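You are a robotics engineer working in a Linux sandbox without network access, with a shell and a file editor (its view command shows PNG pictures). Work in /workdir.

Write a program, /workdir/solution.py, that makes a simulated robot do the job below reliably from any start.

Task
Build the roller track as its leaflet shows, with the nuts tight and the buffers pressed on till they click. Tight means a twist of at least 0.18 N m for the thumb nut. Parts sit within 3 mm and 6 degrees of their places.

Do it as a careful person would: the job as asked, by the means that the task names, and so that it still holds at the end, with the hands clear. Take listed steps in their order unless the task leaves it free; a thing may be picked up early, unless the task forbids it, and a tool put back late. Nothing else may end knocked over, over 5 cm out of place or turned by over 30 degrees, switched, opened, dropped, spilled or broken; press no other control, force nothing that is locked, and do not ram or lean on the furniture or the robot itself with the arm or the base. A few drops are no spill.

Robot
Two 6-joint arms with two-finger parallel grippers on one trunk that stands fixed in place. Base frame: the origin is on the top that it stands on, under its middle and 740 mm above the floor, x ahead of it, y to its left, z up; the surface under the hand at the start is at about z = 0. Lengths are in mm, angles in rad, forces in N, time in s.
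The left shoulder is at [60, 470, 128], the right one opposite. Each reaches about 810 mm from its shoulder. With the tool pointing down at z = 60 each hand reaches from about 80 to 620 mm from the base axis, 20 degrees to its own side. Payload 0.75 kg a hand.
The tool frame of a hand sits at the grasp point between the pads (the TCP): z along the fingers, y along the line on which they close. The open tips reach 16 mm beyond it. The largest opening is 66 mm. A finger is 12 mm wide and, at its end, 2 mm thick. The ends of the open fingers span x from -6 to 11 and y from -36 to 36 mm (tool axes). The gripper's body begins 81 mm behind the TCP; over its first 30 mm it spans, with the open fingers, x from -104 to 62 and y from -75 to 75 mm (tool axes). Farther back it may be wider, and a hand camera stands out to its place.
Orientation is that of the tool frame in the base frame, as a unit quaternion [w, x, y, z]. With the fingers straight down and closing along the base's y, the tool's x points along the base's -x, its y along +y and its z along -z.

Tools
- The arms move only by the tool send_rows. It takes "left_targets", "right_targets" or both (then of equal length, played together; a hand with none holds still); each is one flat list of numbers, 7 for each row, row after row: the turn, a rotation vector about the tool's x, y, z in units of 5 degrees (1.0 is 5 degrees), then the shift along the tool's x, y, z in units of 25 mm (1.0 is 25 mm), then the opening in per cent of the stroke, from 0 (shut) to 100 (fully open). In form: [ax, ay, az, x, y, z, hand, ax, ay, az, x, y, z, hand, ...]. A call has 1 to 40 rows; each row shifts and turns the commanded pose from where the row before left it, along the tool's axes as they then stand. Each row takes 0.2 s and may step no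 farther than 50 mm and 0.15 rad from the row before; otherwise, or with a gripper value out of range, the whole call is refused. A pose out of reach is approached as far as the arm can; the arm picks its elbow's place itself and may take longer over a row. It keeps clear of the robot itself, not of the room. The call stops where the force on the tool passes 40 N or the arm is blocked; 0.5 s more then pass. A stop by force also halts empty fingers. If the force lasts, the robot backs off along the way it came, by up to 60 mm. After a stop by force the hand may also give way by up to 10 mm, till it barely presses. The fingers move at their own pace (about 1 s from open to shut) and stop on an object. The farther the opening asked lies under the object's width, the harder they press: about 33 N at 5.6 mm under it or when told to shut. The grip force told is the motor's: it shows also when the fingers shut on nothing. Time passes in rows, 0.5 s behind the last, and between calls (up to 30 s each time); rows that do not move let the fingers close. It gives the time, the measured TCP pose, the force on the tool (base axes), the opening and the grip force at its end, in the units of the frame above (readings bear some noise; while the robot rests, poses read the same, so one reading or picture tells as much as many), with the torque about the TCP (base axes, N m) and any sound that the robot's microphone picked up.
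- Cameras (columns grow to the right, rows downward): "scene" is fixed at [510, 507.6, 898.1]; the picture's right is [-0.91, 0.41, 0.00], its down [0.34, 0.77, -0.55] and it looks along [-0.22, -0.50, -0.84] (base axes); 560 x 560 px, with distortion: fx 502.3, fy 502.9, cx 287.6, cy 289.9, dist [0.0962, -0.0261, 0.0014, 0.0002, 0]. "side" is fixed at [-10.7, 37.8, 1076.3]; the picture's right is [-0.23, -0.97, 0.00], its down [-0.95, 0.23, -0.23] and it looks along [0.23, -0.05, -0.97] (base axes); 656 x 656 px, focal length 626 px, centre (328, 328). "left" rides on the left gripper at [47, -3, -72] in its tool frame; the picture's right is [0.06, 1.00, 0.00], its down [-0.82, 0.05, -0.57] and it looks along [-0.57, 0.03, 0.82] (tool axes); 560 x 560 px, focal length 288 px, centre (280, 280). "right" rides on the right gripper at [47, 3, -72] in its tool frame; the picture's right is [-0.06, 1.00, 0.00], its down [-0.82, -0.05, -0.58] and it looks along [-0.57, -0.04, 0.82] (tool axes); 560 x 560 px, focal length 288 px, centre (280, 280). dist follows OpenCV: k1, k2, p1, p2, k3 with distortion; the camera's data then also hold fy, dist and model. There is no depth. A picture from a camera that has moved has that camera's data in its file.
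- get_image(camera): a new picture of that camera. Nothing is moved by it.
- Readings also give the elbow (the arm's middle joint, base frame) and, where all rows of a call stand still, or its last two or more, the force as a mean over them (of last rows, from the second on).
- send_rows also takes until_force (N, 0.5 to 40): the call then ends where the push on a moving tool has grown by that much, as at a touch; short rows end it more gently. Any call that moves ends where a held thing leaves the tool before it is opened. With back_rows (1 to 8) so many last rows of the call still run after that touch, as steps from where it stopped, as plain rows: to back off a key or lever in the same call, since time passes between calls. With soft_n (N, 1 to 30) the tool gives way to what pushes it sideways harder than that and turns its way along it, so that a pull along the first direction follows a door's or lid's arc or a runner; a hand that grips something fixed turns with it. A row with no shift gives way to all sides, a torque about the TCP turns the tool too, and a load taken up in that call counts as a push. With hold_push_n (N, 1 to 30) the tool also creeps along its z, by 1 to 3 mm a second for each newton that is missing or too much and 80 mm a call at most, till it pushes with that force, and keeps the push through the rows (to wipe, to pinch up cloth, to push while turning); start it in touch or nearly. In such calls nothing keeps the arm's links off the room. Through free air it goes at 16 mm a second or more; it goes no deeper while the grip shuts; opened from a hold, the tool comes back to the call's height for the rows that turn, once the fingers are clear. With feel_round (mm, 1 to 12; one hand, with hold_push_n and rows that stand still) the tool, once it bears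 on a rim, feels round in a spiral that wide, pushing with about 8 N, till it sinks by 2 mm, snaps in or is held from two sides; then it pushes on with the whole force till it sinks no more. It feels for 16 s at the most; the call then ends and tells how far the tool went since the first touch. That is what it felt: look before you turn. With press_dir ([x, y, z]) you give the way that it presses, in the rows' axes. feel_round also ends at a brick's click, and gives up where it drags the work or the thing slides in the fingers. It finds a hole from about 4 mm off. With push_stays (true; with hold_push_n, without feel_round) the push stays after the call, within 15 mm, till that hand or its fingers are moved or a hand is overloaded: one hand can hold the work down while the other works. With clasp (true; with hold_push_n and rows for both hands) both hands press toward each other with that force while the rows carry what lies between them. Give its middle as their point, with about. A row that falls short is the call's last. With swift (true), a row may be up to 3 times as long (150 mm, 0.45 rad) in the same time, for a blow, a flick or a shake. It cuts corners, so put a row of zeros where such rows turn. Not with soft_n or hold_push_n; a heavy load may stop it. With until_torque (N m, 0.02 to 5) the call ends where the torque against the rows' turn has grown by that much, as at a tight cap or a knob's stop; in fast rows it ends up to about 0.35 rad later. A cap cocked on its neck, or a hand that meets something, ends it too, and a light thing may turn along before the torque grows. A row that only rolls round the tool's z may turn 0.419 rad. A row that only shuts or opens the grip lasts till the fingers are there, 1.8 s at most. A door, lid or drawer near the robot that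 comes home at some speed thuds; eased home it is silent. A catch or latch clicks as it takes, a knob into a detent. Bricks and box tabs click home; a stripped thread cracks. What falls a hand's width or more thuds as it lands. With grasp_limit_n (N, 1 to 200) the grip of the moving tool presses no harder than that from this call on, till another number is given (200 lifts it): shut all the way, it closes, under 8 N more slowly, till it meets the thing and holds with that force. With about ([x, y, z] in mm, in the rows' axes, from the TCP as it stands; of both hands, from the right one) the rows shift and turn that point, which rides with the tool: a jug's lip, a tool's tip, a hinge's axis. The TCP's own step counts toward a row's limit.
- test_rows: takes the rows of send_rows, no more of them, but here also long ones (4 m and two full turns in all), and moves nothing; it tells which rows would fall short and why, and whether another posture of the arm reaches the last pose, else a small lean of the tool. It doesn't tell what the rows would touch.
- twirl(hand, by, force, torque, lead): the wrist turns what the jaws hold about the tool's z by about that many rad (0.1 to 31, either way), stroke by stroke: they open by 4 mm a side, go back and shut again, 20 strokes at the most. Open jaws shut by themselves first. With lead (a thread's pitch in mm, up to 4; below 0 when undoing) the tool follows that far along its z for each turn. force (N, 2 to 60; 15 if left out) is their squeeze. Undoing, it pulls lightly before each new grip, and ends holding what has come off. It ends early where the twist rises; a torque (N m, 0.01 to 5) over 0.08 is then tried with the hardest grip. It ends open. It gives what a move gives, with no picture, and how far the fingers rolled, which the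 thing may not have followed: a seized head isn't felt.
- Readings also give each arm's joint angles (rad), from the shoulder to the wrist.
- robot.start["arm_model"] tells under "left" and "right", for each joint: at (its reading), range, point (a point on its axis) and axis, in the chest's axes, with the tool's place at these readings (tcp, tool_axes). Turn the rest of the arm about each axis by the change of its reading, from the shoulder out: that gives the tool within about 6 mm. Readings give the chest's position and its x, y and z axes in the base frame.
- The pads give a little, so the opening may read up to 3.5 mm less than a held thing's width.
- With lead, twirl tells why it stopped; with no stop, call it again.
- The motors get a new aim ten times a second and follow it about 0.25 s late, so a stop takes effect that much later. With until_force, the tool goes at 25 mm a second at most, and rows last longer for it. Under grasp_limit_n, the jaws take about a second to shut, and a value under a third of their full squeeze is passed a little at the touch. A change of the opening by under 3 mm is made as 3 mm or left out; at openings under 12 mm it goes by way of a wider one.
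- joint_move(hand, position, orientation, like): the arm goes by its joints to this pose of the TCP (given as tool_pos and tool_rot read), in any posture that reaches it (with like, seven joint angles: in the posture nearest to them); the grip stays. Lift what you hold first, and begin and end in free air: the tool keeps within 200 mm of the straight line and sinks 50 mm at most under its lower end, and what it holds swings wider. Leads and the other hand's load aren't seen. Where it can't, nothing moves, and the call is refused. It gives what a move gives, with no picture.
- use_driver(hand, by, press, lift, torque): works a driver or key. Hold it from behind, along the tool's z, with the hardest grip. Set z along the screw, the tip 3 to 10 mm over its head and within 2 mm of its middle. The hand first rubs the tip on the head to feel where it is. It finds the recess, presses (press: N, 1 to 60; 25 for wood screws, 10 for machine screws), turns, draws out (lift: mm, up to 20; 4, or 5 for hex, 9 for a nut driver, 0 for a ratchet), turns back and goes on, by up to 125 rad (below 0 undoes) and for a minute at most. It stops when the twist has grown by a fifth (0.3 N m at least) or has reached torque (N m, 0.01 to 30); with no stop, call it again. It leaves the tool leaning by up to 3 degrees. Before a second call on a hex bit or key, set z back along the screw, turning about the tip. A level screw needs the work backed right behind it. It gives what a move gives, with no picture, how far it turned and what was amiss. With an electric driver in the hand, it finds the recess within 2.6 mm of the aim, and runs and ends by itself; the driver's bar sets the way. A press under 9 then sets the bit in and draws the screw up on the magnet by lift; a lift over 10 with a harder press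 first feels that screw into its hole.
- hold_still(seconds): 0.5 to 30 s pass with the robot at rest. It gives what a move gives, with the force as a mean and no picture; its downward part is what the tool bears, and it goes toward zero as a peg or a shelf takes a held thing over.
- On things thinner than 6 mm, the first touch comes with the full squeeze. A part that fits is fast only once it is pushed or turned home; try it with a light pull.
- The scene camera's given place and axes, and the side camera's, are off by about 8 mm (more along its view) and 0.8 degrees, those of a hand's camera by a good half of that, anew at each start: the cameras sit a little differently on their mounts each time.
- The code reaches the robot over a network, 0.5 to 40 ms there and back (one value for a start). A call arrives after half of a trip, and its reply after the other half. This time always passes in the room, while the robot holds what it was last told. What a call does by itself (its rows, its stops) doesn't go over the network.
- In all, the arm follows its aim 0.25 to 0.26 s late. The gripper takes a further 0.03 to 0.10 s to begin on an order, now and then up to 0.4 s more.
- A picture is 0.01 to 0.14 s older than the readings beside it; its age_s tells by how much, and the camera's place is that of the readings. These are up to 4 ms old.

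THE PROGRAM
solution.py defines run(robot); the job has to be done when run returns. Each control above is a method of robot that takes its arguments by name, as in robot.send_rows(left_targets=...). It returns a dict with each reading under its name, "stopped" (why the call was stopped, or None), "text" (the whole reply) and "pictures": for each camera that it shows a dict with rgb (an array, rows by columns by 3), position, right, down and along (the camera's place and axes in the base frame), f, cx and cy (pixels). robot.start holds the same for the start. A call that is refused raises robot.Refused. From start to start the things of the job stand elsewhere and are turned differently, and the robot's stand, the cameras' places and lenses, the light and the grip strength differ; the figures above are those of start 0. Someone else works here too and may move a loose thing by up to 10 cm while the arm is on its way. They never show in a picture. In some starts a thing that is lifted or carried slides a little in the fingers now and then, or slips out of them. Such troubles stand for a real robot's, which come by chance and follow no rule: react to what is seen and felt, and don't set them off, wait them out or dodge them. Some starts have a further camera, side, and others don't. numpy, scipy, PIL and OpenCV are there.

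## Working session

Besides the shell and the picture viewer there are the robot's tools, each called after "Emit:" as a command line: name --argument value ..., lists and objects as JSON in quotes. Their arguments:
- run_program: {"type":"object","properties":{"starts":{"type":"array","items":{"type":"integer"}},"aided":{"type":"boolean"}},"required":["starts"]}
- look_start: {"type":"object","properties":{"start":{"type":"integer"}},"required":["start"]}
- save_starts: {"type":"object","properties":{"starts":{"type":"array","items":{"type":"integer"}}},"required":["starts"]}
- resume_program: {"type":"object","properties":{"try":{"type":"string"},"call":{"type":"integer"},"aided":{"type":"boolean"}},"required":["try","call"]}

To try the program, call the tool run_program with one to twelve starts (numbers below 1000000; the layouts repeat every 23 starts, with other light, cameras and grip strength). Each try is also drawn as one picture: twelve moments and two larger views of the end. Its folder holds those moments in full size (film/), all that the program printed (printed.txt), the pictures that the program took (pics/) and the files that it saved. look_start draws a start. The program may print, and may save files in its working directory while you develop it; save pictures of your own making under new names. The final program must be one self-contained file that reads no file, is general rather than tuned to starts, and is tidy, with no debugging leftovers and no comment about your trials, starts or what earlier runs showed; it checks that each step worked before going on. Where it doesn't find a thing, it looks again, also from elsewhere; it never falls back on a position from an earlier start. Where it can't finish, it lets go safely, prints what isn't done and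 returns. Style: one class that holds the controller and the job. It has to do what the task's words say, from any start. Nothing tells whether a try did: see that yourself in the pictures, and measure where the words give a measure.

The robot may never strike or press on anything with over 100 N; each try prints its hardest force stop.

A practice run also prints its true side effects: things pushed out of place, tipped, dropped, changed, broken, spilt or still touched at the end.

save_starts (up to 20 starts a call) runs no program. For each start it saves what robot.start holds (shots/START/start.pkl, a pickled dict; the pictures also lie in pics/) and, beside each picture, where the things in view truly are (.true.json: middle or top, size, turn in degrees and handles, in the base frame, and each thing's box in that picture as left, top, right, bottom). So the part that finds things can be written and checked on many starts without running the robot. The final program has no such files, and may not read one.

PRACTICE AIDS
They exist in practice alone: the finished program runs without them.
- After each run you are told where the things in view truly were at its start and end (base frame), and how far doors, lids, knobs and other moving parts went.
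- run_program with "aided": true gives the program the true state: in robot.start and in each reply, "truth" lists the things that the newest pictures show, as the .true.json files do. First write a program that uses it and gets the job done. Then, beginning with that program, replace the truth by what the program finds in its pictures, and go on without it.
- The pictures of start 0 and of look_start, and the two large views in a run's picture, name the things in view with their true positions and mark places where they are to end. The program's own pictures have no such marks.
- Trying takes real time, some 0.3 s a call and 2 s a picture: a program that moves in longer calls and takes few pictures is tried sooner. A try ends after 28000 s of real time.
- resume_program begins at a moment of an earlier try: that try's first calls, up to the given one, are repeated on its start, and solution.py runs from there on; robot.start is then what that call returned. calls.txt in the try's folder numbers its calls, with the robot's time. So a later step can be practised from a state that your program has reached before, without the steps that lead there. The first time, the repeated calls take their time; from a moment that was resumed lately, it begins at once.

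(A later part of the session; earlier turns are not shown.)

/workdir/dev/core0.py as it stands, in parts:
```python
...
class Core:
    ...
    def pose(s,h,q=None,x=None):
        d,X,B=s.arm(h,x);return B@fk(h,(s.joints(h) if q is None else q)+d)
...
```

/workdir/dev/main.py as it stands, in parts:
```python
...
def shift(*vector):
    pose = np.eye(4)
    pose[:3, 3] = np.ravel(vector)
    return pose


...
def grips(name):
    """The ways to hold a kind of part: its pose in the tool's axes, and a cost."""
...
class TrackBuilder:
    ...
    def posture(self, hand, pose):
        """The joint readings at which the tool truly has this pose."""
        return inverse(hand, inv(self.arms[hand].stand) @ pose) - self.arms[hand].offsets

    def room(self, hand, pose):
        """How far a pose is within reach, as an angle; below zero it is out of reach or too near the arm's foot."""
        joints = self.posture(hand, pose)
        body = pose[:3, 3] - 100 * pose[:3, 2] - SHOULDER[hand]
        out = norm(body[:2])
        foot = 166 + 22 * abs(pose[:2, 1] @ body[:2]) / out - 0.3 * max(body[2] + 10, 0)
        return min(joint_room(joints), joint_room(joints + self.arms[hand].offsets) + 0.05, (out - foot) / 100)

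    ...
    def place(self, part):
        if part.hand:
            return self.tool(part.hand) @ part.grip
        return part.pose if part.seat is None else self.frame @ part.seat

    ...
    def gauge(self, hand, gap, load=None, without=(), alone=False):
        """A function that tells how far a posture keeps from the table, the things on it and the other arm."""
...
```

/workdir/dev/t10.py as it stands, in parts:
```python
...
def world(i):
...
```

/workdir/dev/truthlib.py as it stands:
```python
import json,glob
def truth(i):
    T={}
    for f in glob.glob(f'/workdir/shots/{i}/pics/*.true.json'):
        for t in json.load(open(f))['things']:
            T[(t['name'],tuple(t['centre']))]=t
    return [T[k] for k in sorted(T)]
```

```bash
cd /workdir/dev; cat src/6_planning.py src/9_end.py; cat harness.py wrapper.py
```

```text
    # ---- planning

    def spot_pose(self, spot):
        return spot.pose if spot.seat is None else self.frame @ spot.seat

    def stance(self, hand, part, pose, grip):
        """The best tool pose for holding a part by a grip at a pose, with its cost; None if there is none."""
        kind, options, best = part.kind, [], None
        plumb = part.name == "thumb nut" and pose[2, 3] > 70
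        cants = RAIL_CANTS if part.name == "rail" and part.hand is None and pose[2, 3] < 20 else (0,)
        for same, cant in itertools.product(kind.alike, cants):
            tool = pose @ turn(X * cant * DEG) @ same @ inv(grip)
            lean = np.arccos(max(-tool[2, 2], -1) * 0.999999)
            if lean < (5 if plumb else 62) * DEG and self.room(hand, tool) > 0.02:
                room = min(self.room(hand, each) for each in (tool, shift(Z * kind.lift) @ tool, tool @ STANDOFF))
                if room > 0.02:
                    failed = sum(offset(tool, other.tool) < 12 for other in self.failures if other.hand == hand)
                    rolled = plumb * max(SIDE[hand] * self.posture(hand, tool)[5] + 0.5, 0)
                    options.append(((lean / 0.6) ** 2 + 0.08 / room + 1.5 * failed + 0.4 * rolled + abs(cant) / 12, tool))
        clearance = options and self.gauge(hand, kind.width + kind.play, without=(part,), alone=True)
        for cost, tool in sorted(options, key=lambda option: option[0]):
            if best and cost > best.cost - 0.2:
                break
            spare = clearance(self.posture(hand, tool))
            if spare > 0.5:
                spare = min(spare, *(clearance(self.posture(hand, each)) - extra for each, extra in (
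                    (tool @ shift(Z * -15), 0), (tool @ STANDOFF, 3), (shift(Z * kind.lift) @ tool, 2))))
            if spare > 0.5 and (best is None or cost + 2 / spare < best.cost):
                best = Record(hand=hand, grip=grip, tool=tool, cost=cost + 2 / spare)
        return best

    def stances(self, part, pose, choices):
        """For those of the choices of hand and grip that serve at a pose, the stance."""
        found = {key: self.stance(key[0], part, pose, grip) for key, grip in choices.items()}
        return {key: stance for key, stance in found.items() if stance}

    def best_stance(self, part, pose):
        found = self.stances(part, pose, {(hand, number): grip for hand in SIDE
                                          for number, (grip, _) in enumerate(grips(part.name))})
        if not found:
            raise RuntimeError(f"the {part.name} can't be reached")
        return min(found.values(), key=lambda stance: stance.cost)

    def free_spots(self, part, count=8):
        """Roomy places on the table, those that both arms reach first."""
        points = grid(range(90, 460, 15), range(-330, 200, 15), [15])
        free = np.min([distance(shape, apply(inv(pose), points)) for shape, pose in self.things(part)], 0)
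        reach = cdist(points, list(SHOULDER.values())).max(1)
        merit, spots = np.minimum(free, 70) - 0.5 * (reach - 560).clip(0), []
        for point in points[free > 30][np.argsort(-merit[free > 30])]:
            if len(spots) < count and all(norm(point - other) > 50 for other in spots):
                spots.append(point)
        return [point * (1, 1, 0) for point in spots]

    def stopovers(self, part, takers):
        """Places where a part can change hands or grips: a free slot, a spot on the table, or in the air."""
        if "roller" in part.name:
            taken = [self.place(other)[:3, 3] for other in self.parts]
            return [Record(seat=slot, air=False) for slot in SLOTS
                    if norm(taken - (self.frame @ slot)[:3, 3], axis=1).min() > 25]
        if part.name in HOLDERS:
            return [Record(seat=None, pose=shift(x, y, 190) @ ACROSS, air=True) for x, y in ((300, 0), (360, 0), (300, -80))]
        lying, height = part.kind.rests[0][:2]
        return [Record(seat=None, air=False,
                       pose=shift(point + Z * height) @ turn(Z * (self.heading(hand, point) + 180) * DEG) @ lying)
                for point in self.free_spots(part) for hand in takers]

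    def plan(self, part, seat):
        """How to take a part (stance), where to bring it next (spot) and, in the air, who takes it there (taker)."""
        kind = part.kind
        choices = {(hand, number): grip for hand in SIDE for number, (grip, _) in enumerate(grips(part.name))}
        extra = {key: grips(part.name)[key[1]][1] for key in choices}
        if part.hand:
            starts = {(part.hand, -1): Record(hand=part.hand, grip=part.grip, cost=0)}
            choices[part.hand, -1], extra[part.hand, -1] = part.grip, 0
        else:
            starts = self.stances(part, self.place(part), choices)
        ends = self.stances(part, self.frame @ seat, choices)
        plans = [Record(stance=starts[key], spot=Record(seat=seat, air=False), cost=starts[key].cost + end.cost + extra[key])
                 for key, end in ends.items() if key in starts]
        for spot in self.stopovers(part, {hand for hand, _ in ends}) if starts and ends else ():
            least = min(start.cost for start in starts.values()) + min(end.cost for end in ends.values()) + STOPOVER
            if any(plan.cost < least + (plan.spot.seat is not seat) * 2.5 for plan in plans):
                break
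            there = self.stances(part, self.spot_pose(spot), {key: choices[key] for key in {*starts, *ends}})
            for first, second in itertools.product(starts.keys() & there.keys(), ends.keys() & there.keys()):
                pair = there[first], there[second]
                if not spot.air or first[0] != second[0] and 3 < apart(*(
                        self.body(one.hand, self.posture(one.hand, one.tool), kind.width + kind.play) for one in pair)):
                    plans.append(Record(stance=starts[first], spot=spot, giver=pair[0], taker=pair[1], cost=(
                        starts[first].cost + pair[0].cost + pair[1].cost + ends[second].cost + extra[first]
                        + extra[second] + STOPOVER)))
        if not plans:
            raise RuntimeError(f"no way to bring the {part.name} to its place")
        return min(plans, key=lambda plan: plan.cost)

def run(robot):
    TrackBuilder(robot).build()
"""Development wrapper: logs, overlays, checkpoints."""
import pickle,time,os,sys,traceback,glob
import numpy as np, cv2
import main
from main import *
np.set_printoptions(linewidth=200,suppress=True,precision=2)
LOG=open('log.txt','w',buffering=1)
def log(*a): print(*a,file=LOG)
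def six(T): return (untwist(T)*[1,1,1,57.3,57.3,57.3]).round(1)
class Proxy:
    def __init__(s,r): s.r=r;s.n=0;s.start=r.start;s.Refused=r.Refused;s.last=None;s.truth=r.start.get('truth');s.t0=time.time()
    def __getattr__(s,name):
        f=getattr(s.r,name)
        def g(**k):
            s.n+=1;o=f(**k)
            if name=='get_image': s.last=o['pictures'][k['camera']];s.truth=o.get('truth')
            else:
                extra=[l for l in o['text'].split('\n') if l and not l.startswith(('left_','right_','time:','chest','left joints allow','right joints allow','stops so far','stopped in'))]
                if extra or o.get('stopped'): log(f'  [{s.n}] {name}',{a:b for a,b in k.items() if 'targets' not in a},'STOPPED' if o.get('stopped') else '',o.get('stopped') or '',extra)
            return o
        return g
def draw(view,items,rgb,k=1):
    im=np.clip(cv2.resize(rgb[:,:,::-1],None,fx=k,fy=k,interpolation=cv2.INTER_CUBIC)*1.3,0,255).astype(np.uint8)
    for j,(s,T,others) in enumerate(items):
        e=visible_edges(view,s,T,others);t=e.normals[:,::-1]*[1,-1]
        for a,b in zip((e.pixels+.5)*k-.5,t): cv2.line(im,tuple(np.rint((a-b*1.2)*16).astype(int)),tuple(np.rint((a+b*1.2)*16).astype(int)),[(0,0,255),(0,255,0),(255,0,255),(255,255,0)][j%4],1,cv2.LINE_AA,4)
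    return im
class Dev(TrackBuilder):
    def state(s):
        d={k:v for k,v in s.__dict__.items() if k not in('robot','mishaps')};d['reading']={k:v for k,v in s.reading.items() if k not in('pictures','truth')}
        d['fixtures']={k:(next((n for n in('TRAY','LEAFLET','ROBOT') if getattr(main,n) is sh),sh),p) for k,(sh,p) in s.fixtures.items()}
        memo={}
        def light(p):
            if id(p) not in memo: memo[id(p)]=Record(**{**p.__dict__,'kind':None,'holder':p.holder and p.holder[1].tolist()})
            return memo[id(p)]
        d['parts']=[light(p) for p in s.parts];d['arms']={h:Record(**{**a.__dict__,'load':a.load and light(a.load)}) for h,a in s.arms.items()}
        return d
    def restore(s,d):
        s.__dict__.update(d);s.fixtures={k:(getattr(main,sh) if isinstance(sh,str) else sh,p) for k,(sh,p) in s.fixtures.items()}
        for sh,_ in s.fixtures.values(): sh.__dict__.setdefault('fillet',None)
        for p in s.parts: p.__dict__.update({**dict(lost=False,mishaps=0,evidence=0.),**p.__dict__});p.kind=KINDS[p.name];p.holder=p.holder and (HOLDERS[p.name],np.array(p.holder))
    def checkpoint(s,tag=''):
        os.makedirs('ck',exist_ok=True);pickle.dump(s.state(),open(f'ck/{s.robot.n}.pkl','wb'));log(f'== checkpoint {s.robot.n} t={s.reading["time"]} real={time.time()-s.robot.t0:.0f} cpu={time.process_time():.0f}',tag)
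    def look(s,hand,masked=True):
        v=super().look(hand,masked);v.n=s.robot.n;os.makedirs('v',exist_ok=True);p=s.robot.last
        pickle.dump(dict(png=cv2.imencode('.jpg',p['rgb'],[cv2.IMWRITE_JPEG_QUALITY,98,cv2.IMWRITE_JPEG_SAMPLING_FACTOR,cv2.IMWRITE_JPEG_SAMPLING_FACTOR_444])[1],f=p['f'],cx=p['cx'],cy=p['cy'],hand=hand,joints=v.joints,pose=v.pose,gap=s.reading[hand+'_grip_width'] if masked else None,state=s.state(),truth=s.robot.truth),open(f'v/{v.n}.pkl','wb'))
        return v
    def _n(s): return f'[{s.robot.n}]'
    def sense_frame(s,view):
        a=s.frame;f=super().sense_frame(view);log(f'    {s._n()} frame {f.score:.2f}/{f.count} d',six(inv(a)@s.frame));return f
    def sense_grip(s,view,part):
        a=part.grip;f=super().sense_grip(view,part);log(f'    {s._n()} grip {f.score:.2f}/{f.count} d',six(part.grip@inv(a)),'w',s.reading[part.hand+'_grip_width'],'in frame',(inv(s.frame)@s.place(part))[:3,3].round(1));return f
    def fit_part(s,view,name,pose,sigmas,without=None):
        f=super().fit_part(view,name,pose,sigmas,without)
        if without is not None: log(f'    {s._n()} part {f.score:.2f}/{f.count} {f.good} d',six(inv(facing(pose)@inv(pose)@f.pose@inv(facing(pose)))@np.eye(4))*-1)
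        return f
    def settle(s,hand,target,point=PAD,within=.45,span=20):
        n=s.robot.n;m=super().settle(hand,target,point,within,span);log(f'    {s._n()} settle {s.robot.n-n}x miss',m.round(1),'rot',six(inv(s.tool(hand))@target)[3:],'F',s.reading[hand+'_contact_force']);return m
    def recover(s,part):
        log('  !! mishap',s._n(),traceback.format_exc(limit=0).strip(),[f'{f.name}:{f.lineno}' for f in traceback.extract_tb(sys.exc_info()[2]) if 'main.py' in f.filename]);super().recover(part)
    def press_on(s,part,spot):
        r=super().press_on(part,spot);log(f'    {s._n()} press',r,'F',s.reading[part.hand+'_contact_force'],'h',round(s.height(part,spot),1));return r
    def push_home(s,part,spot):
        h=part.hand;r=super().push_home(part,spot);log(f'    {s._n()} home',r,'F',s.reading[h+'_contact_force'],'h',round(s.height(part,spot),1));return r
    def lower(s,part,spot,height):
        r=super().lower(part,spot,height);log(f'    {s._n()} lower',r,'F',s.reading[part.hand+'_contact_force'],'h',round(s.height(part,spot),1));return r
    def roll_room(s,hand,part):
        r=super().roll_room(hand,part);log(f'    {s._n()} roll room',np.round(r,1));return r
    def roll(s,hand,angle,step=.4,**k):
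        r=super().roll(hand,angle,step,**k)
        if k: log(f'    {s._n()} roll {angle:.2f}',r,'twist %.2f lag %.3f'%(-forward(hand,s.joints(hand))[:3,2]@s.reading[hand+'_wrist_torque'],SIDE[hand]*(s.arms[hand].aim-s.joints(hand))[5]),'w',s.reading[hand+'_grip_width'],'nut z',[round(float(s.place(p)[2,3]),1) for p in s.parts if p.name=='thumb nut' and not p.done and s.place(p)[2,3]>60])
        return r
    def finish(s):
        log('FINISH',traceback.format_exc() if sys.exc_info()[0] else '',[p.name for p in s.parts if not p.done]);super().finish()
    def sits(s,part,seat,above,aside):
        r=super().sits(part,seat,above,aside)
        if r or norm((s.frame@seat-s.place(part))[:3,3])<40: log(f'    {s._n()} SITS {part.name}',r,(inv(s.frame@seat)@s.place(part))[:3,3].round(1))
        return r
    def plan(s,part,seat):
        s.checkpoint(part.name);p=super().plan(part,seat);log(f'  plan {part.name} at {s.place(part)[:3,3].round()} {p.stance.hand} cost {p.cost:.1f} tilt {np.arccos(-p.stance.grip[2,2]*.99999)/DEG:.0f}','direct' if p.spot.seat is seat else f'via {s.spot_pose(p.spot)[:3,3].round()}');return p
def load_view(run,n,b=None):
    d=pickle.load(open(f'/workdir/runs/{run}/v/{n}.pkl','rb'));rgb=cv2.imdecode(d['png'],1)
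    own=b is None
    if own: b=Dev.__new__(Dev);b.restore(d['state'])
    v=make_view(dict(rgb=rgb,f=d['f'],cx=d['cx'],cy=d['cy']),b.arms[d['hand']].camera,d['gap'],getattr(b.arms[d['hand']],'wood',None));v.rgb=rgb;v.hand=d['hand'];v.joints=d['joints'];v.n=n;v.truth=d['truth']
    v.pose=b.tool(v.hand,v.joints)@b.arms[v.hand].camera
    return v,b
def load_ck(run,n):
    b=Dev.__new__(Dev);b.restore(pickle.load(open(f'/workdir/runs/{run}/ck/{n}.pkl','rb')));return b
def compare(b,truth):
    out=[]
    for t in truth:
        c=[b.frame[:3,3]+38*Z] if t['name']=='track frame' else [b.place(p)[:3,3] for p in b.parts if p.name in t['name']]
        d=min((x-t['centre'] for x in c),key=norm,default=None);out.append(f"{t['name'].split()[-1]}{d.round(1) if d is not None else None}")
    return ' '.join(out)
import sys; sys.path.insert(0,'/workdir/dev')
from harness import *
def run(robot):
    b=Dev(Proxy(robot))
    try:
        import json
        r=json.load(open('/workdir/dev/resume.json'))
        if r and robot.start['time']>0:
            b.restore(pickle.load(open(f'/workdir/runs/{r[0]}/ck/{r[1]}.pkl','rb')));b.robot.n=r[1]
        b.build();b.checkpoint('end')
    except Exception: log(traceback.format_exc());b.checkpoint('failed');print('failed')
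```

```bash
cd /workdir/dev; cat src/7_job.py
```

```text
    # ---- measuring up close

    def sense_frame(self, view):
        """Measure the frame anew in a view, so that a nudge or an error of the arm doesn't count."""
        guess, others = inv(view.pose) @ upright(self.frame), self.blockers(view, loose=True)
        for moved, enough in ((1.5, 20), (12, 50)):
            doubt = (spread([moved, moved, 0.1, 2e-4, 2e-4, moved / 150], np.eye(4))
                     + spread([0.6] * 3 + [0.003] * 3, inv(guess)))
            fit = locate(view, self.assembly(), guess, doubt, others, tries=int(450 * moved))
            if fit.score > 0.61 and fit.count >= enough:
                self.frame = view.pose @ fit.pose
                return fit
            if fit.count < 20 and moved < 5:
                return fit
        self.frame_lost = True
        raise RuntimeError("the frame isn't where it was")

    def sense_part(self, view, part):
        """Measure a part anew where it lies."""
        swing = 1e-3 if part.name == "thumb nut" else np.clip(2.5 / part.kind.shape.high.max(), 0.015, 0.06)
        fit = self.fit_part(view, part.name, self.place(part), [2, 2, 1, 0.005, 0.005, swing], part)
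        if not fit.good:
            part.lost = True
            raise RuntimeError(f"the {part.name} isn't where it was")
        self.put(part, fit.pose)
        self.weigh(part, [fit])

    def sense_grip(self, view, part):
        """Measure how a part sits in the fingers, which squash a rubber buffer a little."""
        squash = min(1, (self.reading[part.hand + "_grip_width"] + 1.3) / part.kind.width) if part.name == "buffer" else 1
        seen = inv(self.arms[part.hand].camera) @ np.diag([1, squash, 1, 1])
        doubt = spread([1.2, 0.2, 1.2, 0.004, 0.025, 0.004], inv(part.grip) @ shift(PAD))
        fit = relocate(view, part.kind.shape, seen @ part.grip, doubt, self.blockers(view, part))
        if fit.score > 0.55 and fit.count > 15:
            part.grip = inv(seen) @ fit.pose
        return fit

    # ---- handling

    def holding(self, hand, part):
        """Whether the fingers' gap is the part's width, less what the pads and a rubber buffer give."""
        give = 7.5 if part.name == "buffer" else 4
        return -give < self.reading[hand + "_grip_width"] - part.kind.width < 2

    def check_hold(self, part):
        if not self.holding(part.hand, part):
            raise RuntimeError(f"the {part.name} slipped out")

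    def grasp(self, part, stance):
        """Close the fingers on a part, after a look at it from two distances."""
        hand, kind, self.attempt = stance.hand, part.kind, stance
        hold = inv(self.place(part)) @ stance.tool
        self.travel(hand, stance.tool @ STANDOFF, kind.width + kind.play)
        for back, within in ((22, 1.2), (0, 0.8)):
            self.sense_part(self.look(hand), part)
            if offset(stance.tool, part.pose @ hold) > 8:
                self.attempt = None
                raise RuntimeError(f"the {part.name} lies differently than planned for")
            miss = self.settle(hand, part.pose @ hold @ shift(Z * -back), within=within)
        if norm(miss) > 4:
            raise RuntimeError(f"the fingers can't get round the {part.name}")
        slip = untwist(inv(self.tool(hand) @ shift(PAD)) @ part.pose @ hold @ shift(PAD))
        self.send(hand, [], 0, rest=1, grasp_limit_n=HARD_GRIP)
        if not self.holding(hand, part):
            self.send(hand, [], kind.width + kind.play, rest=1)
            raise RuntimeError(f"the fingers missed the {part.name}")
        part.hand, self.arms[hand].load = hand, part
        part.grip = shift(PAD) @ twist(slip * (1, 0, 1, 0, 1, 0)) @ inv(shift(PAD)) @ stance.grip

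    def release(self, hand, kind):
        """Open the fingers and draw them back."""
        self.arms[hand].load = None
        self.ease(hand)
        self.send(hand, [], kind.width + kind.play, rest=1)
        self.move(hand, self.tool(hand) @ STANDOFF, step=12)

    def pick(self, part, stance):
        self.park(OTHER[stance.hand])
        self.grasp(part, stance)
        self.move(stance.hand, shift(Z * part.kind.lift) @ self.tool(stance.hand), step=8)
        self.check_hold(part)

    def hand_over(self, part, plan):
        giver, self.attempt = part.hand, plan.giver
        self.travel(giver, plan.giver.tool)
        self.check_hold(part)
        self.sense_grip(self.look(giver), part)
        self.put(part, self.place(part))
        try:
            self.grasp(part, self.taker(part, plan))
        finally:
            part.hand, part.lost = part.hand or giver, False
        self.release(giver, part.kind)
        self.park(giver)

    def taker(self, part, plan):
        return Record(hand=plan.taker.hand, grip=plan.taker.grip,
                      tool=part.pose @ inv(plan.giver.tool @ plan.giver.grip) @ plan.taker.tool)

    def aim_at(self, part, spot, height, aside=(0, 0)):
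        """The tool pose that holds a part so high over a spot, and the part's foot in the tool's axes."""
        goal, now = self.spot_pose(spot), self.place(part)
        same = min(part.kind.alike, key=lambda same: offset(goal @ same, now))
        tool = shift(Z * height + goal[:3, :2] @ aside) @ goal @ same @ inv(part.grip)
        return tool, apply(inv(goal @ same @ inv(part.grip)), goal[:3, 3] + Z * part.kind.shape.low[2])

    def height(self, part, spot):
        """How far a part is above a spot; for a long one, at its higher end."""
        pose, length = self.place(part), part.kind.shape.high[0]
        return pose[2, 3] - self.spot_pose(spot)[2, 3] + (length > 50) * 0.7 * length * abs(pose[2, 0])

    def sense_held(self, part, spot):
        """Measure a held part, and the frame if that is where it is to go."""
        self.check_hold(part)
        view, before = self.look(part.hand), (self.frame, part.grip)
        self.sense_grip(view, part)
        if spot.seat is not None:
            self.sense_frame(view)
        if offset(before[0], self.frame) > 8 or offset(before[1], part.grip) > 8:
            self.attempt = None
            raise RuntimeError(f"the {part.name} or the frame has shifted")

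    def set_in(self, part, spot):
        """Bring a held part over its spot, line it up by sight and lower it; where it catches, try a little aside."""
        hand, kind = part.hand, part.kind
        stance = self.attempt = self.stance(hand, part, self.spot_pose(spot), part.grip)
        if stance is None:
            raise RuntimeError(f"the {part.name} can't be set down as it is held")
        self.park(OTHER[hand])
        self.travel(hand, shift(Z * kind.lift) @ stance.tool)
        if spot.seat is None:
            self.sense_held(part, spot)
            self.settle(hand, *self.aim_at(part, spot, 6), within=2)
            return
        span = 0.8 * kind.shape.high[0]
        for aside in NUDGES:
            if part.name == "rail":
                peeks = (self.aim_at(part, spot, kind.lift, (0, y))[0] for y in (-25, 25))     # it hides its studs
                self.move(hand, max(peeks, key=lambda peek: self.room(hand, peek)))
            for above, within in ((8, 1.2), (3, 0.5)):
                self.sense_held(part, spot)
                self.settle(hand, *self.aim_at(part, spot, kind.depth + above, aside), within, span)
            for _ in range(2):
                self.move(hand, *self.aim_at(part, spot, max(kind.depth - 7, kind.loose - 2), aside))
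                self.sense_held(part, spot)
                if self.entered(part, spot):
                    return
            self.move(hand, *self.aim_at(part, spot, kind.depth + 12))
        if part.name == "buffer":
            part.grip, part.evidence = part.grip @ END_OVER, 1.
        raise RuntimeError(f"the {part.name} won't go in")

    def entered(self, part, spot):
        """Whether a part has begun to go into its place. A nut sinks hardly at all, but its stud's tip centres it."""
        height, depth = self.height(part, spot), part.kind.depth
        if part.name == "thumb nut":
            beside = norm((self.place(part) - self.spot_pose(spot))[:2, 3])
            return height < (depth + 1 if beside < 1.3 else depth - 1)
        return height < depth - 4

    def lower(self, part, spot, height):
        """Lower a held part by short steps till it is down to a height or catches. Tells whether it got there."""
        stalls = 0
        while stalls < 2 and self.height(part, spot) > height + 0.6:
            before = self.place(part)[2, 3] - self.spot_pose(spot)[2, 3]
            self.move(part.hand, *self.aim_at(part, spot, max(before - 6, height - 1.5)), step=8)
            stalls += self.place(part)[2, 3] - self.spot_pose(spot)[2, 3] > before - 1
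        return self.height(part, spot) < height + 3.5

    def push_home(self, part, spot):
        """Lower a part till it rests, and make a buffer or a nut fast. Tells whether that worked."""
        if spot.seat is None:
            return self.lower(part, spot, 0)
        if part.kind.loose:
            self.lower(part, spot, part.kind.loose - 0.5)
            return self.press_on(part, spot) if part.name == "buffer" else self.screw_on(part, spot)
        for _ in range(3):
            if self.lower(part, spot, 0):
                break
            self.feel(part.hand)
            self.sense_held(part, spot)
        return True

    def press_on(self, part, spot):
        """Press harder and harder till the click is heard."""
        hand = part.hand
        for depth in range(3, 30, 3):
            if self.clicked or self.reading[hand + "_contact_force"][2] > 33:
                break
            self.move(hand, *self.aim_at(part, spot, -depth), step=3)
        return self.clicked

    def roll_room(self, hand, part):
        """Between which angles the last joint can roll a hand that is on a nut, counted clockwise."""
        joints = self.posture(hand, shift(Z * 10) @ self.tool(hand))
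        clearance = self.gauge(hand, part.kind.width + part.kind.play, without=(part,))
        ends = [SIDE[hand] * joints[5]] * 2
        for end, step in enumerate((-0.1, 0.1)):
            while (ends[end] + step) * np.sign(step) < 2.85:
                joints[5] = SIDE[hand] * (ends[end] + step)
                if clearance(joints) < 6 or self.room(hand, self.tool(hand, joints)) < 0:
                    break
                ends[end] += step
        return ends

    def screw_on(self, part, spot):
        """Run a nut down stroke by stroke with a light grip, then tighten it. Tells whether it is tight."""
        hand, kind, seated, heights = part.hand, part.kind, False, []
        first, last = self.roll_room(hand, part)
        if last - first < 1.2:
            raise RuntimeError("there is no room to turn the nut")
        self.ease(hand)
        self.move(hand, shift(Z * -1.5) @ self.tool(hand))
        for _ in range(int(75 / (last - first)) + 3):
            heights.append(self.height(part, spot))
            if seated and heights[-1] < 2.5 and self.tighten(hand):
                return True
            if len(heights) > 25 / (last - first) and heights[-1] > kind.loose - 1:
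                break
            self.send(hand, [], 0, rest=1, grasp_limit_n=RUNNING_GRIP)
            seated = self.roll(hand, last - SIDE[hand] * self.joints(hand)[5], 0.4 if heights[-1] > 2.5 else 0.2,
                               until_torque=0.11)
            self.put(part, shift(Z * (heights[-1] - 0.5)) @ self.spot_pose(spot))
            if not self.holding(hand, part):
                raise RuntimeError("the fingers slid off the nut")
            self.arms[hand].load = None
            self.send(hand, [], kind.width + kind.play, rest=1)
            self.roll(hand, first - SIDE[hand] * self.joints(hand)[5])
            self.centre_on(hand, part)
        return False

    def centre_on(self, hand, part):
        """Look at a nut between the open fingers, and bring the tool's axis onto its own."""
        view, before = self.look(hand), self.place(part)
        self.sense_frame(view)
        self.sense_part(view, part)
        if norm((part.pose - before)[:2, 3]) > 6:
            raise RuntimeError("the nut or the frame has shifted")
        goal = shift(part.pose[:3, 3] + Z) @ facing(upright(self.tool(hand) @ NUT_HOLD)) @ inv(NUT_HOLD)
        self.settle(hand, goal, NUT_HOLD[:3, 3], within=0.8, span=1)

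    def tighten(self, hand):
        """Grip hard and turn by a hair at a time till the wrist's twist is enough. Tells whether it was."""
        self.send(hand, [], 0, rest=1, grasp_limit_n=HARD_GRIP)
        twists = [0, 0]
        while len(twists) < 22 and min(twists[-2:]) < TIGHT:
            self.roll(hand, 0.035 if twists[-1] < 0.15 else 0.015, rest=2)
            twists.append(-forward(hand, self.joints(hand))[:3, 2] @ self.reading[hand + "_wrist_torque"])
        return sorted(twists)[-3 + (len(twists) < 22)] > TIGHT - 0.04

    def leave(self, part, spot, last):
        """Push a part home, let go of it and look where it has ended. One that clicked or is tight is home."""
        hand, fast = part.hand, False
        try:
            fast = self.push_home(part, spot)
        finally:
            sink = self.place(part)[2, 3] - self.spot_pose(spot)[2, 3] if self.height(part, spot) < 4 else 0
            self.put(part, shift(Z * -sink) @ self.place(part))
            if last and part.kind.loose and (fast or self.clicked and part.name == "buffer"):
                part.seat, part.done = spot.seat, True
            self.release(hand, part.kind)
        view = self.look(hand)
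        if spot.seat is not None:
            self.sense_frame(view)
        if not part.done:
            self.sense_part(view, part)
            if last and not (fast and self.sits(part, spot.seat, part.kind.leeway, part.kind.leeway)):
                raise RuntimeError(f"the {part.name} isn't home")
        if last:
            part.seat, part.done = spot.seat, True

    def sits(self, part, seat, above, aside):
        """Whether a part stands straight in a seat, no more than so far above its place and beside it."""
        miss, pose = (inv(self.frame @ seat) @ self.place(part)), self.place(part)
        tilt = abs(pose[2, 0]) if "roller" in part.name else norm(miss[2, :2])
        return norm(miss[:2, 3]) < aside and -aside < miss[2, 3] < above and tilt < 2 * aside * DEG

    # ---- the steps

    def recover(self, part):
        """After a mishap, see what the hands still hold and get the empty ones clear."""
        if self.attempt:
            self.failures.append(self.attempt)
        part.mishaps, self.attempt = part.mishaps + 1, None
        if part.hand and not self.holding(part.hand, part):
            self.arms[part.hand].load, part.lost = None, True
            self.put(part, self.place(part))
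        for hand, arm in self.arms.items():
            if arm.load is None and self.tool(hand)[2, 3] < 130:
                with contextlib.suppress(*self.mishaps):
                    self.move(hand, self.tool(hand) @ shift(Z * -35), step=10)

    def advance(self, part, seat):
        """Bring a part to its seat, or to a stop on the way there."""
        kind = part.kind
        if self.frame_lost or part.lost:
            self.search_frame()
        if part.lost:
            self.search(part)
        if part.hand is None and (self.sits(part, seat, kind.depth, 6) if kind.loose
                                  else part.mishaps % 3 and self.sits(part, seat, kind.depth - 1, kind.leeway)):
            stance = self.best_stance(part, self.place(part))
            self.park(OTHER[stance.hand])
            self.grasp(part, stance)
            return self.leave(part, Record(seat=seat), True)
        if part.name == "buffer" and part.hand is None:
            self.find_hole(part)
        plan, self.clicked = self.plan(part, seat), False
        if part.hand is None:
            self.pick(part, plan.stance)
        if plan.spot.air:
            return self.hand_over(part, plan)
        self.set_in(part, plan.spot)
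        return self.leave(part, plan.spot, plan.spot.seat is seat)

    def choose(self, name, seat):
        """The part for a seat: one that is in a hand, lost or at the seat already, or else the nearest."""
        def rank(part):
            away = norm((self.place(part) - self.frame @ seat)[:, 3])
            return part.hand is None, not part.lost, away > 30, part.mishaps // 2, away

        if all(part.done for part in self.parts if part.name == name):
            self.parts.append(new_part(name, shift(*LOOKOUTS.mean(0), 0)))
            self.parts[-1].lost, self.parts[-1].holder = True, None
        return min((part for part in self.parts if part.name == name and not part.done), key=rank)

    def mount(self, name, seat):
        """Fill a seat with a part of this name, trying anew after each mishap."""
        for _ in range(14):
            part = self.choose(name, seat)
            try:
                self.advance(part, seat)
                self.attempt, part.mishaps = None, 0
            except self.mishaps as mishap:
                print(f"trying again: {mishap}")
                self.recover(part)
            if part.done:
                return
        raise RuntimeError(f"a {name} couldn't be fitted")

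    def prepare(self):
        for hand in ("right", "left"):
            self.park(hand)
            self.find_mount(hand)
        views = self.calibrate() or self.calibrate()
        if views is None:
            raise RuntimeError("the arms can't be calibrated")
        self.survey(views)

    def put_aside(self, part):
        """Lay a held part down on a free patch of the table."""
        for point, angle in itertools.product(self.free_spots(part), range(0, 360, 45)):
            lying, height = (part.kind.falls + part.kind.rests)[0][:2]
            spot = Record(seat=None, pose=shift(point + Z * height) @ turn(Z * angle * DEG) @ lying)
            if part.hand and self.fits_there(part.kind, spot.pose) and self.stance(part.hand, part, spot.pose, part.grip):
                with contextlib.suppress(*self.mishaps):
                    self.set_in(part, spot)
                    self.leave(part, spot, False)

    def finish(self):
        """Let go of everything, raise the hands and tell what is left to do."""
        for hand, arm in self.arms.items():
            if arm.load:
                self.put_aside(arm.load)
            with contextlib.suppress(*self.mishaps):
                self.park(hand)
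        for name, kind in KINDS.items():
            missing = kind.count - sum(part.done for part in self.parts if part.name == name)
            if missing:
                print(f"not done: {missing} x {name}")

    def build(self):
        try:
            if not self.parts:
                self.prepare()
            for name, seats in STEPS.items():
                for seat in sorted(seats, key=lambda seat: (self.frame @ seat)[1, 3]):
                    if not any(part.done and np.allclose(part.seat, seat) for part in self.parts):
                        self.mount(name, seat)
        except (LookupError, *self.mishaps) as trouble:
            print(f"giving up: {trouble}")
        self.finish()
```

```bash
cd /workdir/dev; cat t10.py; cat show.py; cat ed.py; ls ../runs; ls ../shots/15 ../shots/15/pics
```

```text
from harness import *
from truthlib import truth
WALL=dict(zip(range(23),[-605,-670,-640,-700,-650,-640,-690,-640,-630,-630,-588,-615,-565,-625,-680,-750,-615,-790,-560,-660,-660,-670,-655]))
class Fake:
    class Refused(Exception): pass
    def __init__(s): s.start=pickle.load(open('/workdir/shots/1/start.pkl','rb'))
def world(i):
    b=Dev(Proxy(Fake()));del b.fixtures['unseen'];b.fixtures['walls']=walls(-638,740),np.eye(4)
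    for t in truth(i):
        c=np.array(t['centre'],float);yaw=t.get('yaw',t.get('turn',0))*DEG;n=t['name']
        if n=='track frame': b.frame=shift(c[0],c[1],0)@turn(Z*yaw);continue
        n={'guide rail':'rail','route flag':'flag','rubber buffer':'buffer'}.get(n,n)
        P=shift(c)@turn(Z*(yaw+(90*DEG if 'roller' in n or n=='buffer' else 0)))@KINDS[n].rests[0][0]
        b.parts.append(new_part(n,P))
    R=[p.pose for p in b.parts if 'roller' in p.name];b.fixtures['tray']=TRAY,shift(*np.mean(R,0)[:2,3],0)@facing(upright(R[0]))
    rails=[p.pose for p in b.parts if p.name=='rail'];xm=max(apply(r,[[136,0,0],[-136,0,0]])[:,0].max() for r in rails)
    b.fixtures['leaflet']=LEAFLET,shift(max(xm+36,510),-60,0)@LEAFLET_LEAN
    return b
if __name__=='__main__':
  for i in map(int,sys.argv[1:]):
    b=world(i);t0=time.time();out=[];first={p.name:p.pose for p in b.parts}
    for name,seats in STEPS.items():
        seats=sorted(seats,key=lambda s:(b.frame@s)[1,3])
        for seat in seats:
            c=[p for p in b.parts if p.name==name and not p.done]
            if not c: c=[new_part(name,first[name])];b.parts+=c
            p=min(c,key=lambda p:p.pose[0,3]);txt=''
            for k in range(3):
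                try: pl=b.plan(p,seat)
                except RuntimeError as e:
                    ch={(h,k):g for h in SIDE for k,(g,_) in enumerate(grips(name))};txt+=f'NONE(s{len(b.stances(p,b.place(p),ch))},e{len(b.stances(p,b.frame@seat,ch))})@{b.place(p)[:2,3].round()}>{(b.frame@seat)[:2,3].round()}';break
                txt+=f'{pl.stance.hand[0]}{pl.cost:.1f}'+('^' if pl.spot.air else '')
                if pl.spot.air: p.hand=pl.taker.hand;p.grip=pl.taker.grip
                else: p.hand=None;p.seat=pl.spot.seat;p.pose=b.spot_pose(pl.spot)
                if pl.spot.seat is seat: break
            p.hand=None;p.seat=seat;p.done=True;out.append(name[:2]+':'+txt)
    print(i,' '.join(out),round(time.time()-t0),flush=True)
"""show.py run n n ... : overlays of frame and parts on saved views"""
from harness import *
run=sys.argv[1];ims=[];k=float(os.environ.get('K',.9));crop=os.environ.get('C')
for n in map(int,sys.argv[2:]):
    v,b=load_view(run,n);back=inv(v.pose);items=[(FRAME,back@b.frame,[x for x in b.blockers(v) if x[0] is not FRAME])] if b.frame is not None else []
    items+=[(p.kind.shape,back@b.place(p),b.blockers(v,p)) for p in b.parts]
    im=draw(v,items if not os.environ.get('RAW') else [],v.rgb,k)
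    if crop: x0,y0,x1,y1=(int(float(c)*k) for c in crop.split(','));im=im[y0:y1,x0:x1].copy()
    cv2.putText(im,str(n),(4,16),0,.5,(255,255,0),1);ims.append(im)
w=max(1,1600//ims[0].shape[1]);ims+=[ims[0]*0]*(-len(ims)%w if len(ims)>w else 0)
cv2.imwrite('/tmp/a.png',np.vstack([np.hstack(ims[i:i+w]) for i in range(0,len(ims),w)]))
def sub(f,a,b,n=1):
    f='/workdir/dev/'+('src/' if f[0].isdigit() else '')+f;s=open(f).read();assert s.count(a)>=1,(f,a);open(f,'w').write(s.replace(a,b) if n==0 else s.replace(a,b,n))
def span(f,a,b,new):
    f='/workdir/dev/'+('src/' if f[0].isdigit() else '')+f;s=open(f).read();i=s.index(a);j=s.index(b,i) if b else len(s);open(f,'w').write(s[:i]+new+s[j:])
003_start1
004_start0
005_start0
005_start10
005_start5
006_start0
007_start1
008_start1
008_start10
008_start5
009_start15
009_start7
010_start15
010_start7
011_start7
012_start7
013_start7
014_start7
015_start7
016_start7
017_start7
018_start7
019_start7
020_start7
021_start23
021_start26
021_start28
021_start34
021_start35
021_start37
021_start39
021_start42
021_start44
021_start45
../shots/15:
pics
start.pkl

../shots/15/pics:
000_left.json
000_left.png
000_left.true.json
000_right.json
000_right.png
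000_right.true.json
000_scene.json
000_scene.png
000_scene.true.json
000_side.json
000_side.png
000_side.true.json
```

View /workdir/shots/15/pics/000_scene.png

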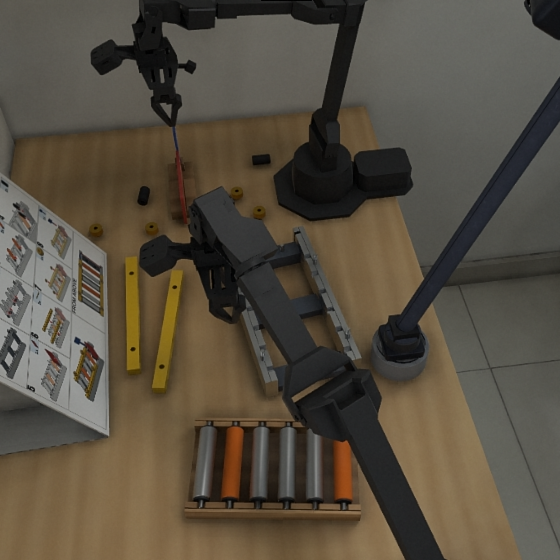

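```bash
cd /workdir/dev; export OMP_NUM_THREADS=1; python -c "
from truthlib import truth
for t in truth(15): print(t['name'],t['centre'],t.get('yaw',t.get('turn')))
"; ls ../runs/010_start15 ../runs/010_start15/ck; grep -n "plan\|mishap" ../runs/010_start15/log.txt | head -30
```

```text
brake roller [142.0, 203.0, 22.0] -9.0
brake roller [316.0, 175.0, 22.0] -9.0
guide rail [408.0, -123.0, 9.0] 80.0
guide rail [475.0, -171.0, 9.0] -90.0
route flag [365.0, -575.0, 66.0] -89.0
rubber buffer [182.0, -569.0, 11.0] -93.0
rubber buffer [448.0, -490.0, 11.0] -99.0
steel roller [186.0, 196.0, 22.0] -9.0
steel roller [229.0, 189.0, 22.0] -9.0
steel roller [273.0, 182.0, 22.0] -9.0
steel roller [359.0, 168.0, 22.0] -9.0
stop plate [364.0, -468.0, 45.0] -89.0
thumb nut [206.0, -400.0, 9.0] -144.0
thumb nut [433.0, -386.0, 9.0] -138.0
thumb nut [547.0, -399.0, 9.0] -158.0
track frame [187.0, -130.0, 38.0] -81.0
../runs/010_start15:
calls.txt
ck
film
film.png
log.txt
pics
printed.txt
solution.py
v

../runs/010_start15/ck:
110.pkl
142.pkl
171.pkl
200.pkl
219.pkl
250.pkl
287.pkl
323.pkl
327.pkl
2:  plan steel roller at [271. 181.  22.] left cost 2.0 tilt 0 direct
20:  plan steel roller at [228. 188.  22.] left cost 1.3 tilt 0 direct
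38:  plan steel roller at [184. 195.  22.] left cost 0.9 tilt 0 direct
56:  plan steel roller at [358. 169.  22.] left cost 1.1 tilt 0 direct
74:  plan brake roller at [315. 175.  22.] left cost 5.5 tilt 0 via [179. -80.  43.]
95:  plan brake roller at [179. -81.  44.] right cost 1.0 tilt 0 direct
113:  plan brake roller at [141. 203.  22.] left cost 1.6 tilt 0 direct
134:  plan buffer at [ 186. -570.   11.] right cost 9.7 tilt 90 via [375. -30.  11.]
145:    self.pick(part, plan.stance)
```

```bash
cd /workdir/dev; export OMP_NUM_THREADS=1; sed -n 134,160p ../runs/010_start15/log.txt; tail -12 ../runs/010_start15/calls.txt | cut -c1-250; cat > t40.py <<'E'
from t10 import *
def explain(b,part,hand='right'):
    kind=part.kind;pose=b.place(part);out=[]
    cl=b.gauge(hand,kind.width+kind.play,without=(part,),alone=True)
    for num,(grip,ex) in enumerate(grips(part.name)):
        for same in kind.alike:
            tool=pose@same@inv(grip);lean=np.arccos(max(-tool[2,2],-1)*.999999)/DEG
            if lean>75: continue
            rooms=[b.room(hand,e) for e in (tool,shift(Z*kind.lift)@tool,tool@STANDOFF)]
            if min(rooms)>-.12:
                sp=[cl(b.posture(hand,e)) for e in (tool,tool@shift(Z*-15),tool@STANDOFF,shift(Z*kind.lift)@tool)]
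                out.append((min(min(rooms)*100,min(sp)),num,round(np.arctan2(grip[0,2],-grip[2,2])/DEG),round(lean),np.round(rooms,2),np.round(sp,1),b.posture(hand,tool).round(2)))
    for o in sorted(out,key=lambda o:-o[0])[:12]: print(*o)
if __name__=='__main__':
    b=world(int(sys.argv[1]));pt=np.array(sys.argv[2:4],float)
    p=min(b.parts,key=lambda p:norm(p.pose[:2,3]-pt))
    explain(b,p)
    if p.name=='buffer': print('other end');p.pose=p.pose@END_OVER;explain(b,p)
E
python t40.py 15 182 -569
```

```text
  plan buffer at [ 186. -570.   11.] right cost 9.7 tilt 90 via [375. -30.  11.]
    [326] part 0.88/65 True d [ 0.1 -0.  -0.2 -0.   0.1  0. ]
  [327] send_rows {}   ["right hand out of reach, approached as far as the arm can: row 3 (row 3: the arm would meet the robot's body; short by 7.0 mm and 0.0 rad)"]
Traceback (most recent call last):
  File "solution.py", line 10, in run
    b.build();b.checkpoint('end')
    ~~~~~~~^^
  File "/workdir/dev/main.py", line 1345, in build
    self.mount(name, seat)
    ~~~~~~~~~~^^^^^^^^^^^^
  File "/workdir/dev/main.py", line 1322, in mount
    self.pick(part, plan.stance)
    ~~~~~~~~~^^^^^^^^^^^^^^^^^^^
  File "/workdir/dev/main.py", line 1238, in pick
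    self.grasp(part, stance)
    ~~~~~~~~~~^^^^^^^^^^^^^^
  File "/workdir/dev/main.py", line 1222, in grasp
    self.settle(hand, part.pose @ same @ inv(stance.grip) @ shift(Z * -back), within=within)
    ~~~~~~~~~~~^^^^^^^^^^^^^^^^^^^^^^^^^^^^^^^^^^^^^^^^^^^^^^^^^^^^^^^^^^^^^^^^^^^^^^^^^^^^^
  File "/workdir/dev/harness.py", line 57, in settle
    n=s.robot.n;m=super().settle(hand,target,point,within);log(f'    {s._n()} settle {s.robot.n-n}x miss',m.round(1),'rot',six(inv(s.tool(hand))@target)[3:],'F',s.reading[hand+'_contact_force']);return m
                  ~~~~~~~~~~~~~~^^^^^^^^^^^^^^^^^^^^^^^^^^
  File "/workdir/dev/main.py", line 1205, in settle
    miss = self.move(hand, target, point)
  File "/workdir/dev/main.py", line 798, in move
    raise RuntimeError(f"the {hand} arm was stopped: {stopped}")
RuntimeError: the right arm was stopped: out of reach
316 434.4 s send_rows
317 435.2 s send_rows
318 436.1 s send_rows
319 437.0 s send_rows
320 437.9 s send_rows
321 440.1 s send_rows
322 442.0 s send_rows
323 442.0 s get_image
324 454.4 s send_rows
325 457.6 s send_rows
326 457.7 s get_image
327 458.9 s send_rows
-0.7353466412396905 17 -75 21 [0.05 0.12 0.12] [-0.7 10.2 17.4 11.1] [-0.26 -0.19  2.63 -0.37  0.95  0.08]
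-1.3137731019957073 38 -75 21 [-0.01  0.07  0.09] [ 2.1 15.7 23.8 12.2] [-0.26 -0.22  2.64 -0.37  0.97  0.07]
-2.615063509461077 25 60 41 [0.15 0.17 0.26] [-2.6  8.6 42.4 21.5] [-0.05  0.03  2.54 -0.48  1.2  -2.67]
-2.913204382053351 26 52 47 [0.28 0.22 0.24] [-2.9  7.3 25.1 27.1] [-0.08  0.14  2.46 -0.44  1.29 -2.69]
-3.098979485566339 27 45 52 [0.26 0.22 0.23] [-3.1  6.1 14.7 24.8] [-0.11  0.24  2.39 -0.41  1.37 -2.71]
-4.451889096657993 17 -75 33 [0.01 0.05 0.2 ] [-4.5  8.1 24.9 16.3] [-0.01 -0.12  2.66 -0.59  1.01  0.54]
-4.865063509461077 4 60 41 [0.2  0.22 0.26] [-4.9  6.4 37.  25.1] [-0.06  0.06  2.53 -0.49  1.19 -2.67]
-4.936096792653707 6 45 52 [0.26 0.21 0.23] [-4.9  4.2  9.9 23.5] [-0.11  0.25  2.38 -0.42  1.37 -2.71]
-4.960516375289501 5 52 47 [0.28 0.22 0.24] [-5.   5.3 19.7 25. ] [-0.09  0.16  2.44 -0.45  1.29 -2.69]
-5.006837706678468 28 38 58 [0.25 0.21 0.22] [-5.  -1.7  7.8  5.1] [-0.14  0.33  2.33 -0.39  1.45 -2.72]
-5.615649033886221 25 60 52 [0.13 0.13 0.44] [-5.6  3.6 31.1 16.6] [ 0.12  0.16  2.55 -0.58  1.26 -2.33]
-5.775964396255631 38 -75 33 [-0.06 -0.01  0.17] [-1.9 10.6 30.7 23.1] [-0.   -0.15  2.68 -0.58  1.02  0.54]
other end
-1.3137731019957073 22 105 21 [-0.01  0.07  0.09] [ 2.1 15.7 23.8 12.2] [-0.26 -0.22  2.64 -0.37  0.97  0.07]
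-2.615063509461077 41 -120 41 [0.15 0.17 0.26] [-2.6  8.6 42.4 21.5] [-0.05  0.03  2.54 -0.48  1.2  -2.67]
-4.8650635094610735 20 -120 41 [0.06 0.09 0.27] [-4.9  6.4 39.4 14.9] [-0.06  0.02  2.58 -0.49  1.18 -2.66]
-5.615649033886243 41 -120 52 [0.13 0.13 0.44] [-5.6  3.6 31.1 16.6] [ 0.12  0.16  2.55 -0.58  1.26 -2.33]
-5.775964396255631 22 105 33 [-0.06 -0.01  0.17] [-1.9 10.6 30.7 23.1] [-0.   -0.15  2.68 -0.58  1.02  0.54]
-6.624895001325286 22 105 47 [-0.07 -0.07  0.12] [-5.1  5.2 13.3 18.4] [ 0.22  0.02  2.68 -0.71  1.12  0.93]
-7.4527663409735965 20 -120 52 [0.05 0.05 0.35] [-7.5  1.7 29.3  8.6] [ 0.11  0.15  2.58 -0.58  1.24 -2.32]
-8.634142891311456 1 105 21 [-0.09 -0.01  0.07] [-0.7 13.3 26.  11.8] [-0.27 -0.24  2.67 -0.38  0.95  0.07]
-10.87838100022816 21 120 41 [0.22 0.24 0.44] [ -2.9 -10.9 -10.8  -2.4] [-0.06  0.06  2.52 -0.49  1.19  0.47]
-10.975284432421883 0 120 41 [0.14 0.15 0.42] [ -5.1  -2.3 -11.    5.7] [-0.06  0.05  2.55 -0.5   1.17  0.48]
-11.550855660082116 41 -120 33 [-0.07 -0.12 -0.09] [ 1.3 12.1 21.   9.1] [-0.24 -0.02  2.51 -0.35  1.17 -3.04]
-11.778881236614192 20 -120 33 [-0.07 -0.12 -0.09] [-1.2 11.4 20.8  8.9] [-0.25 -0.04  2.55 -0.36  1.15 -3.04]
```

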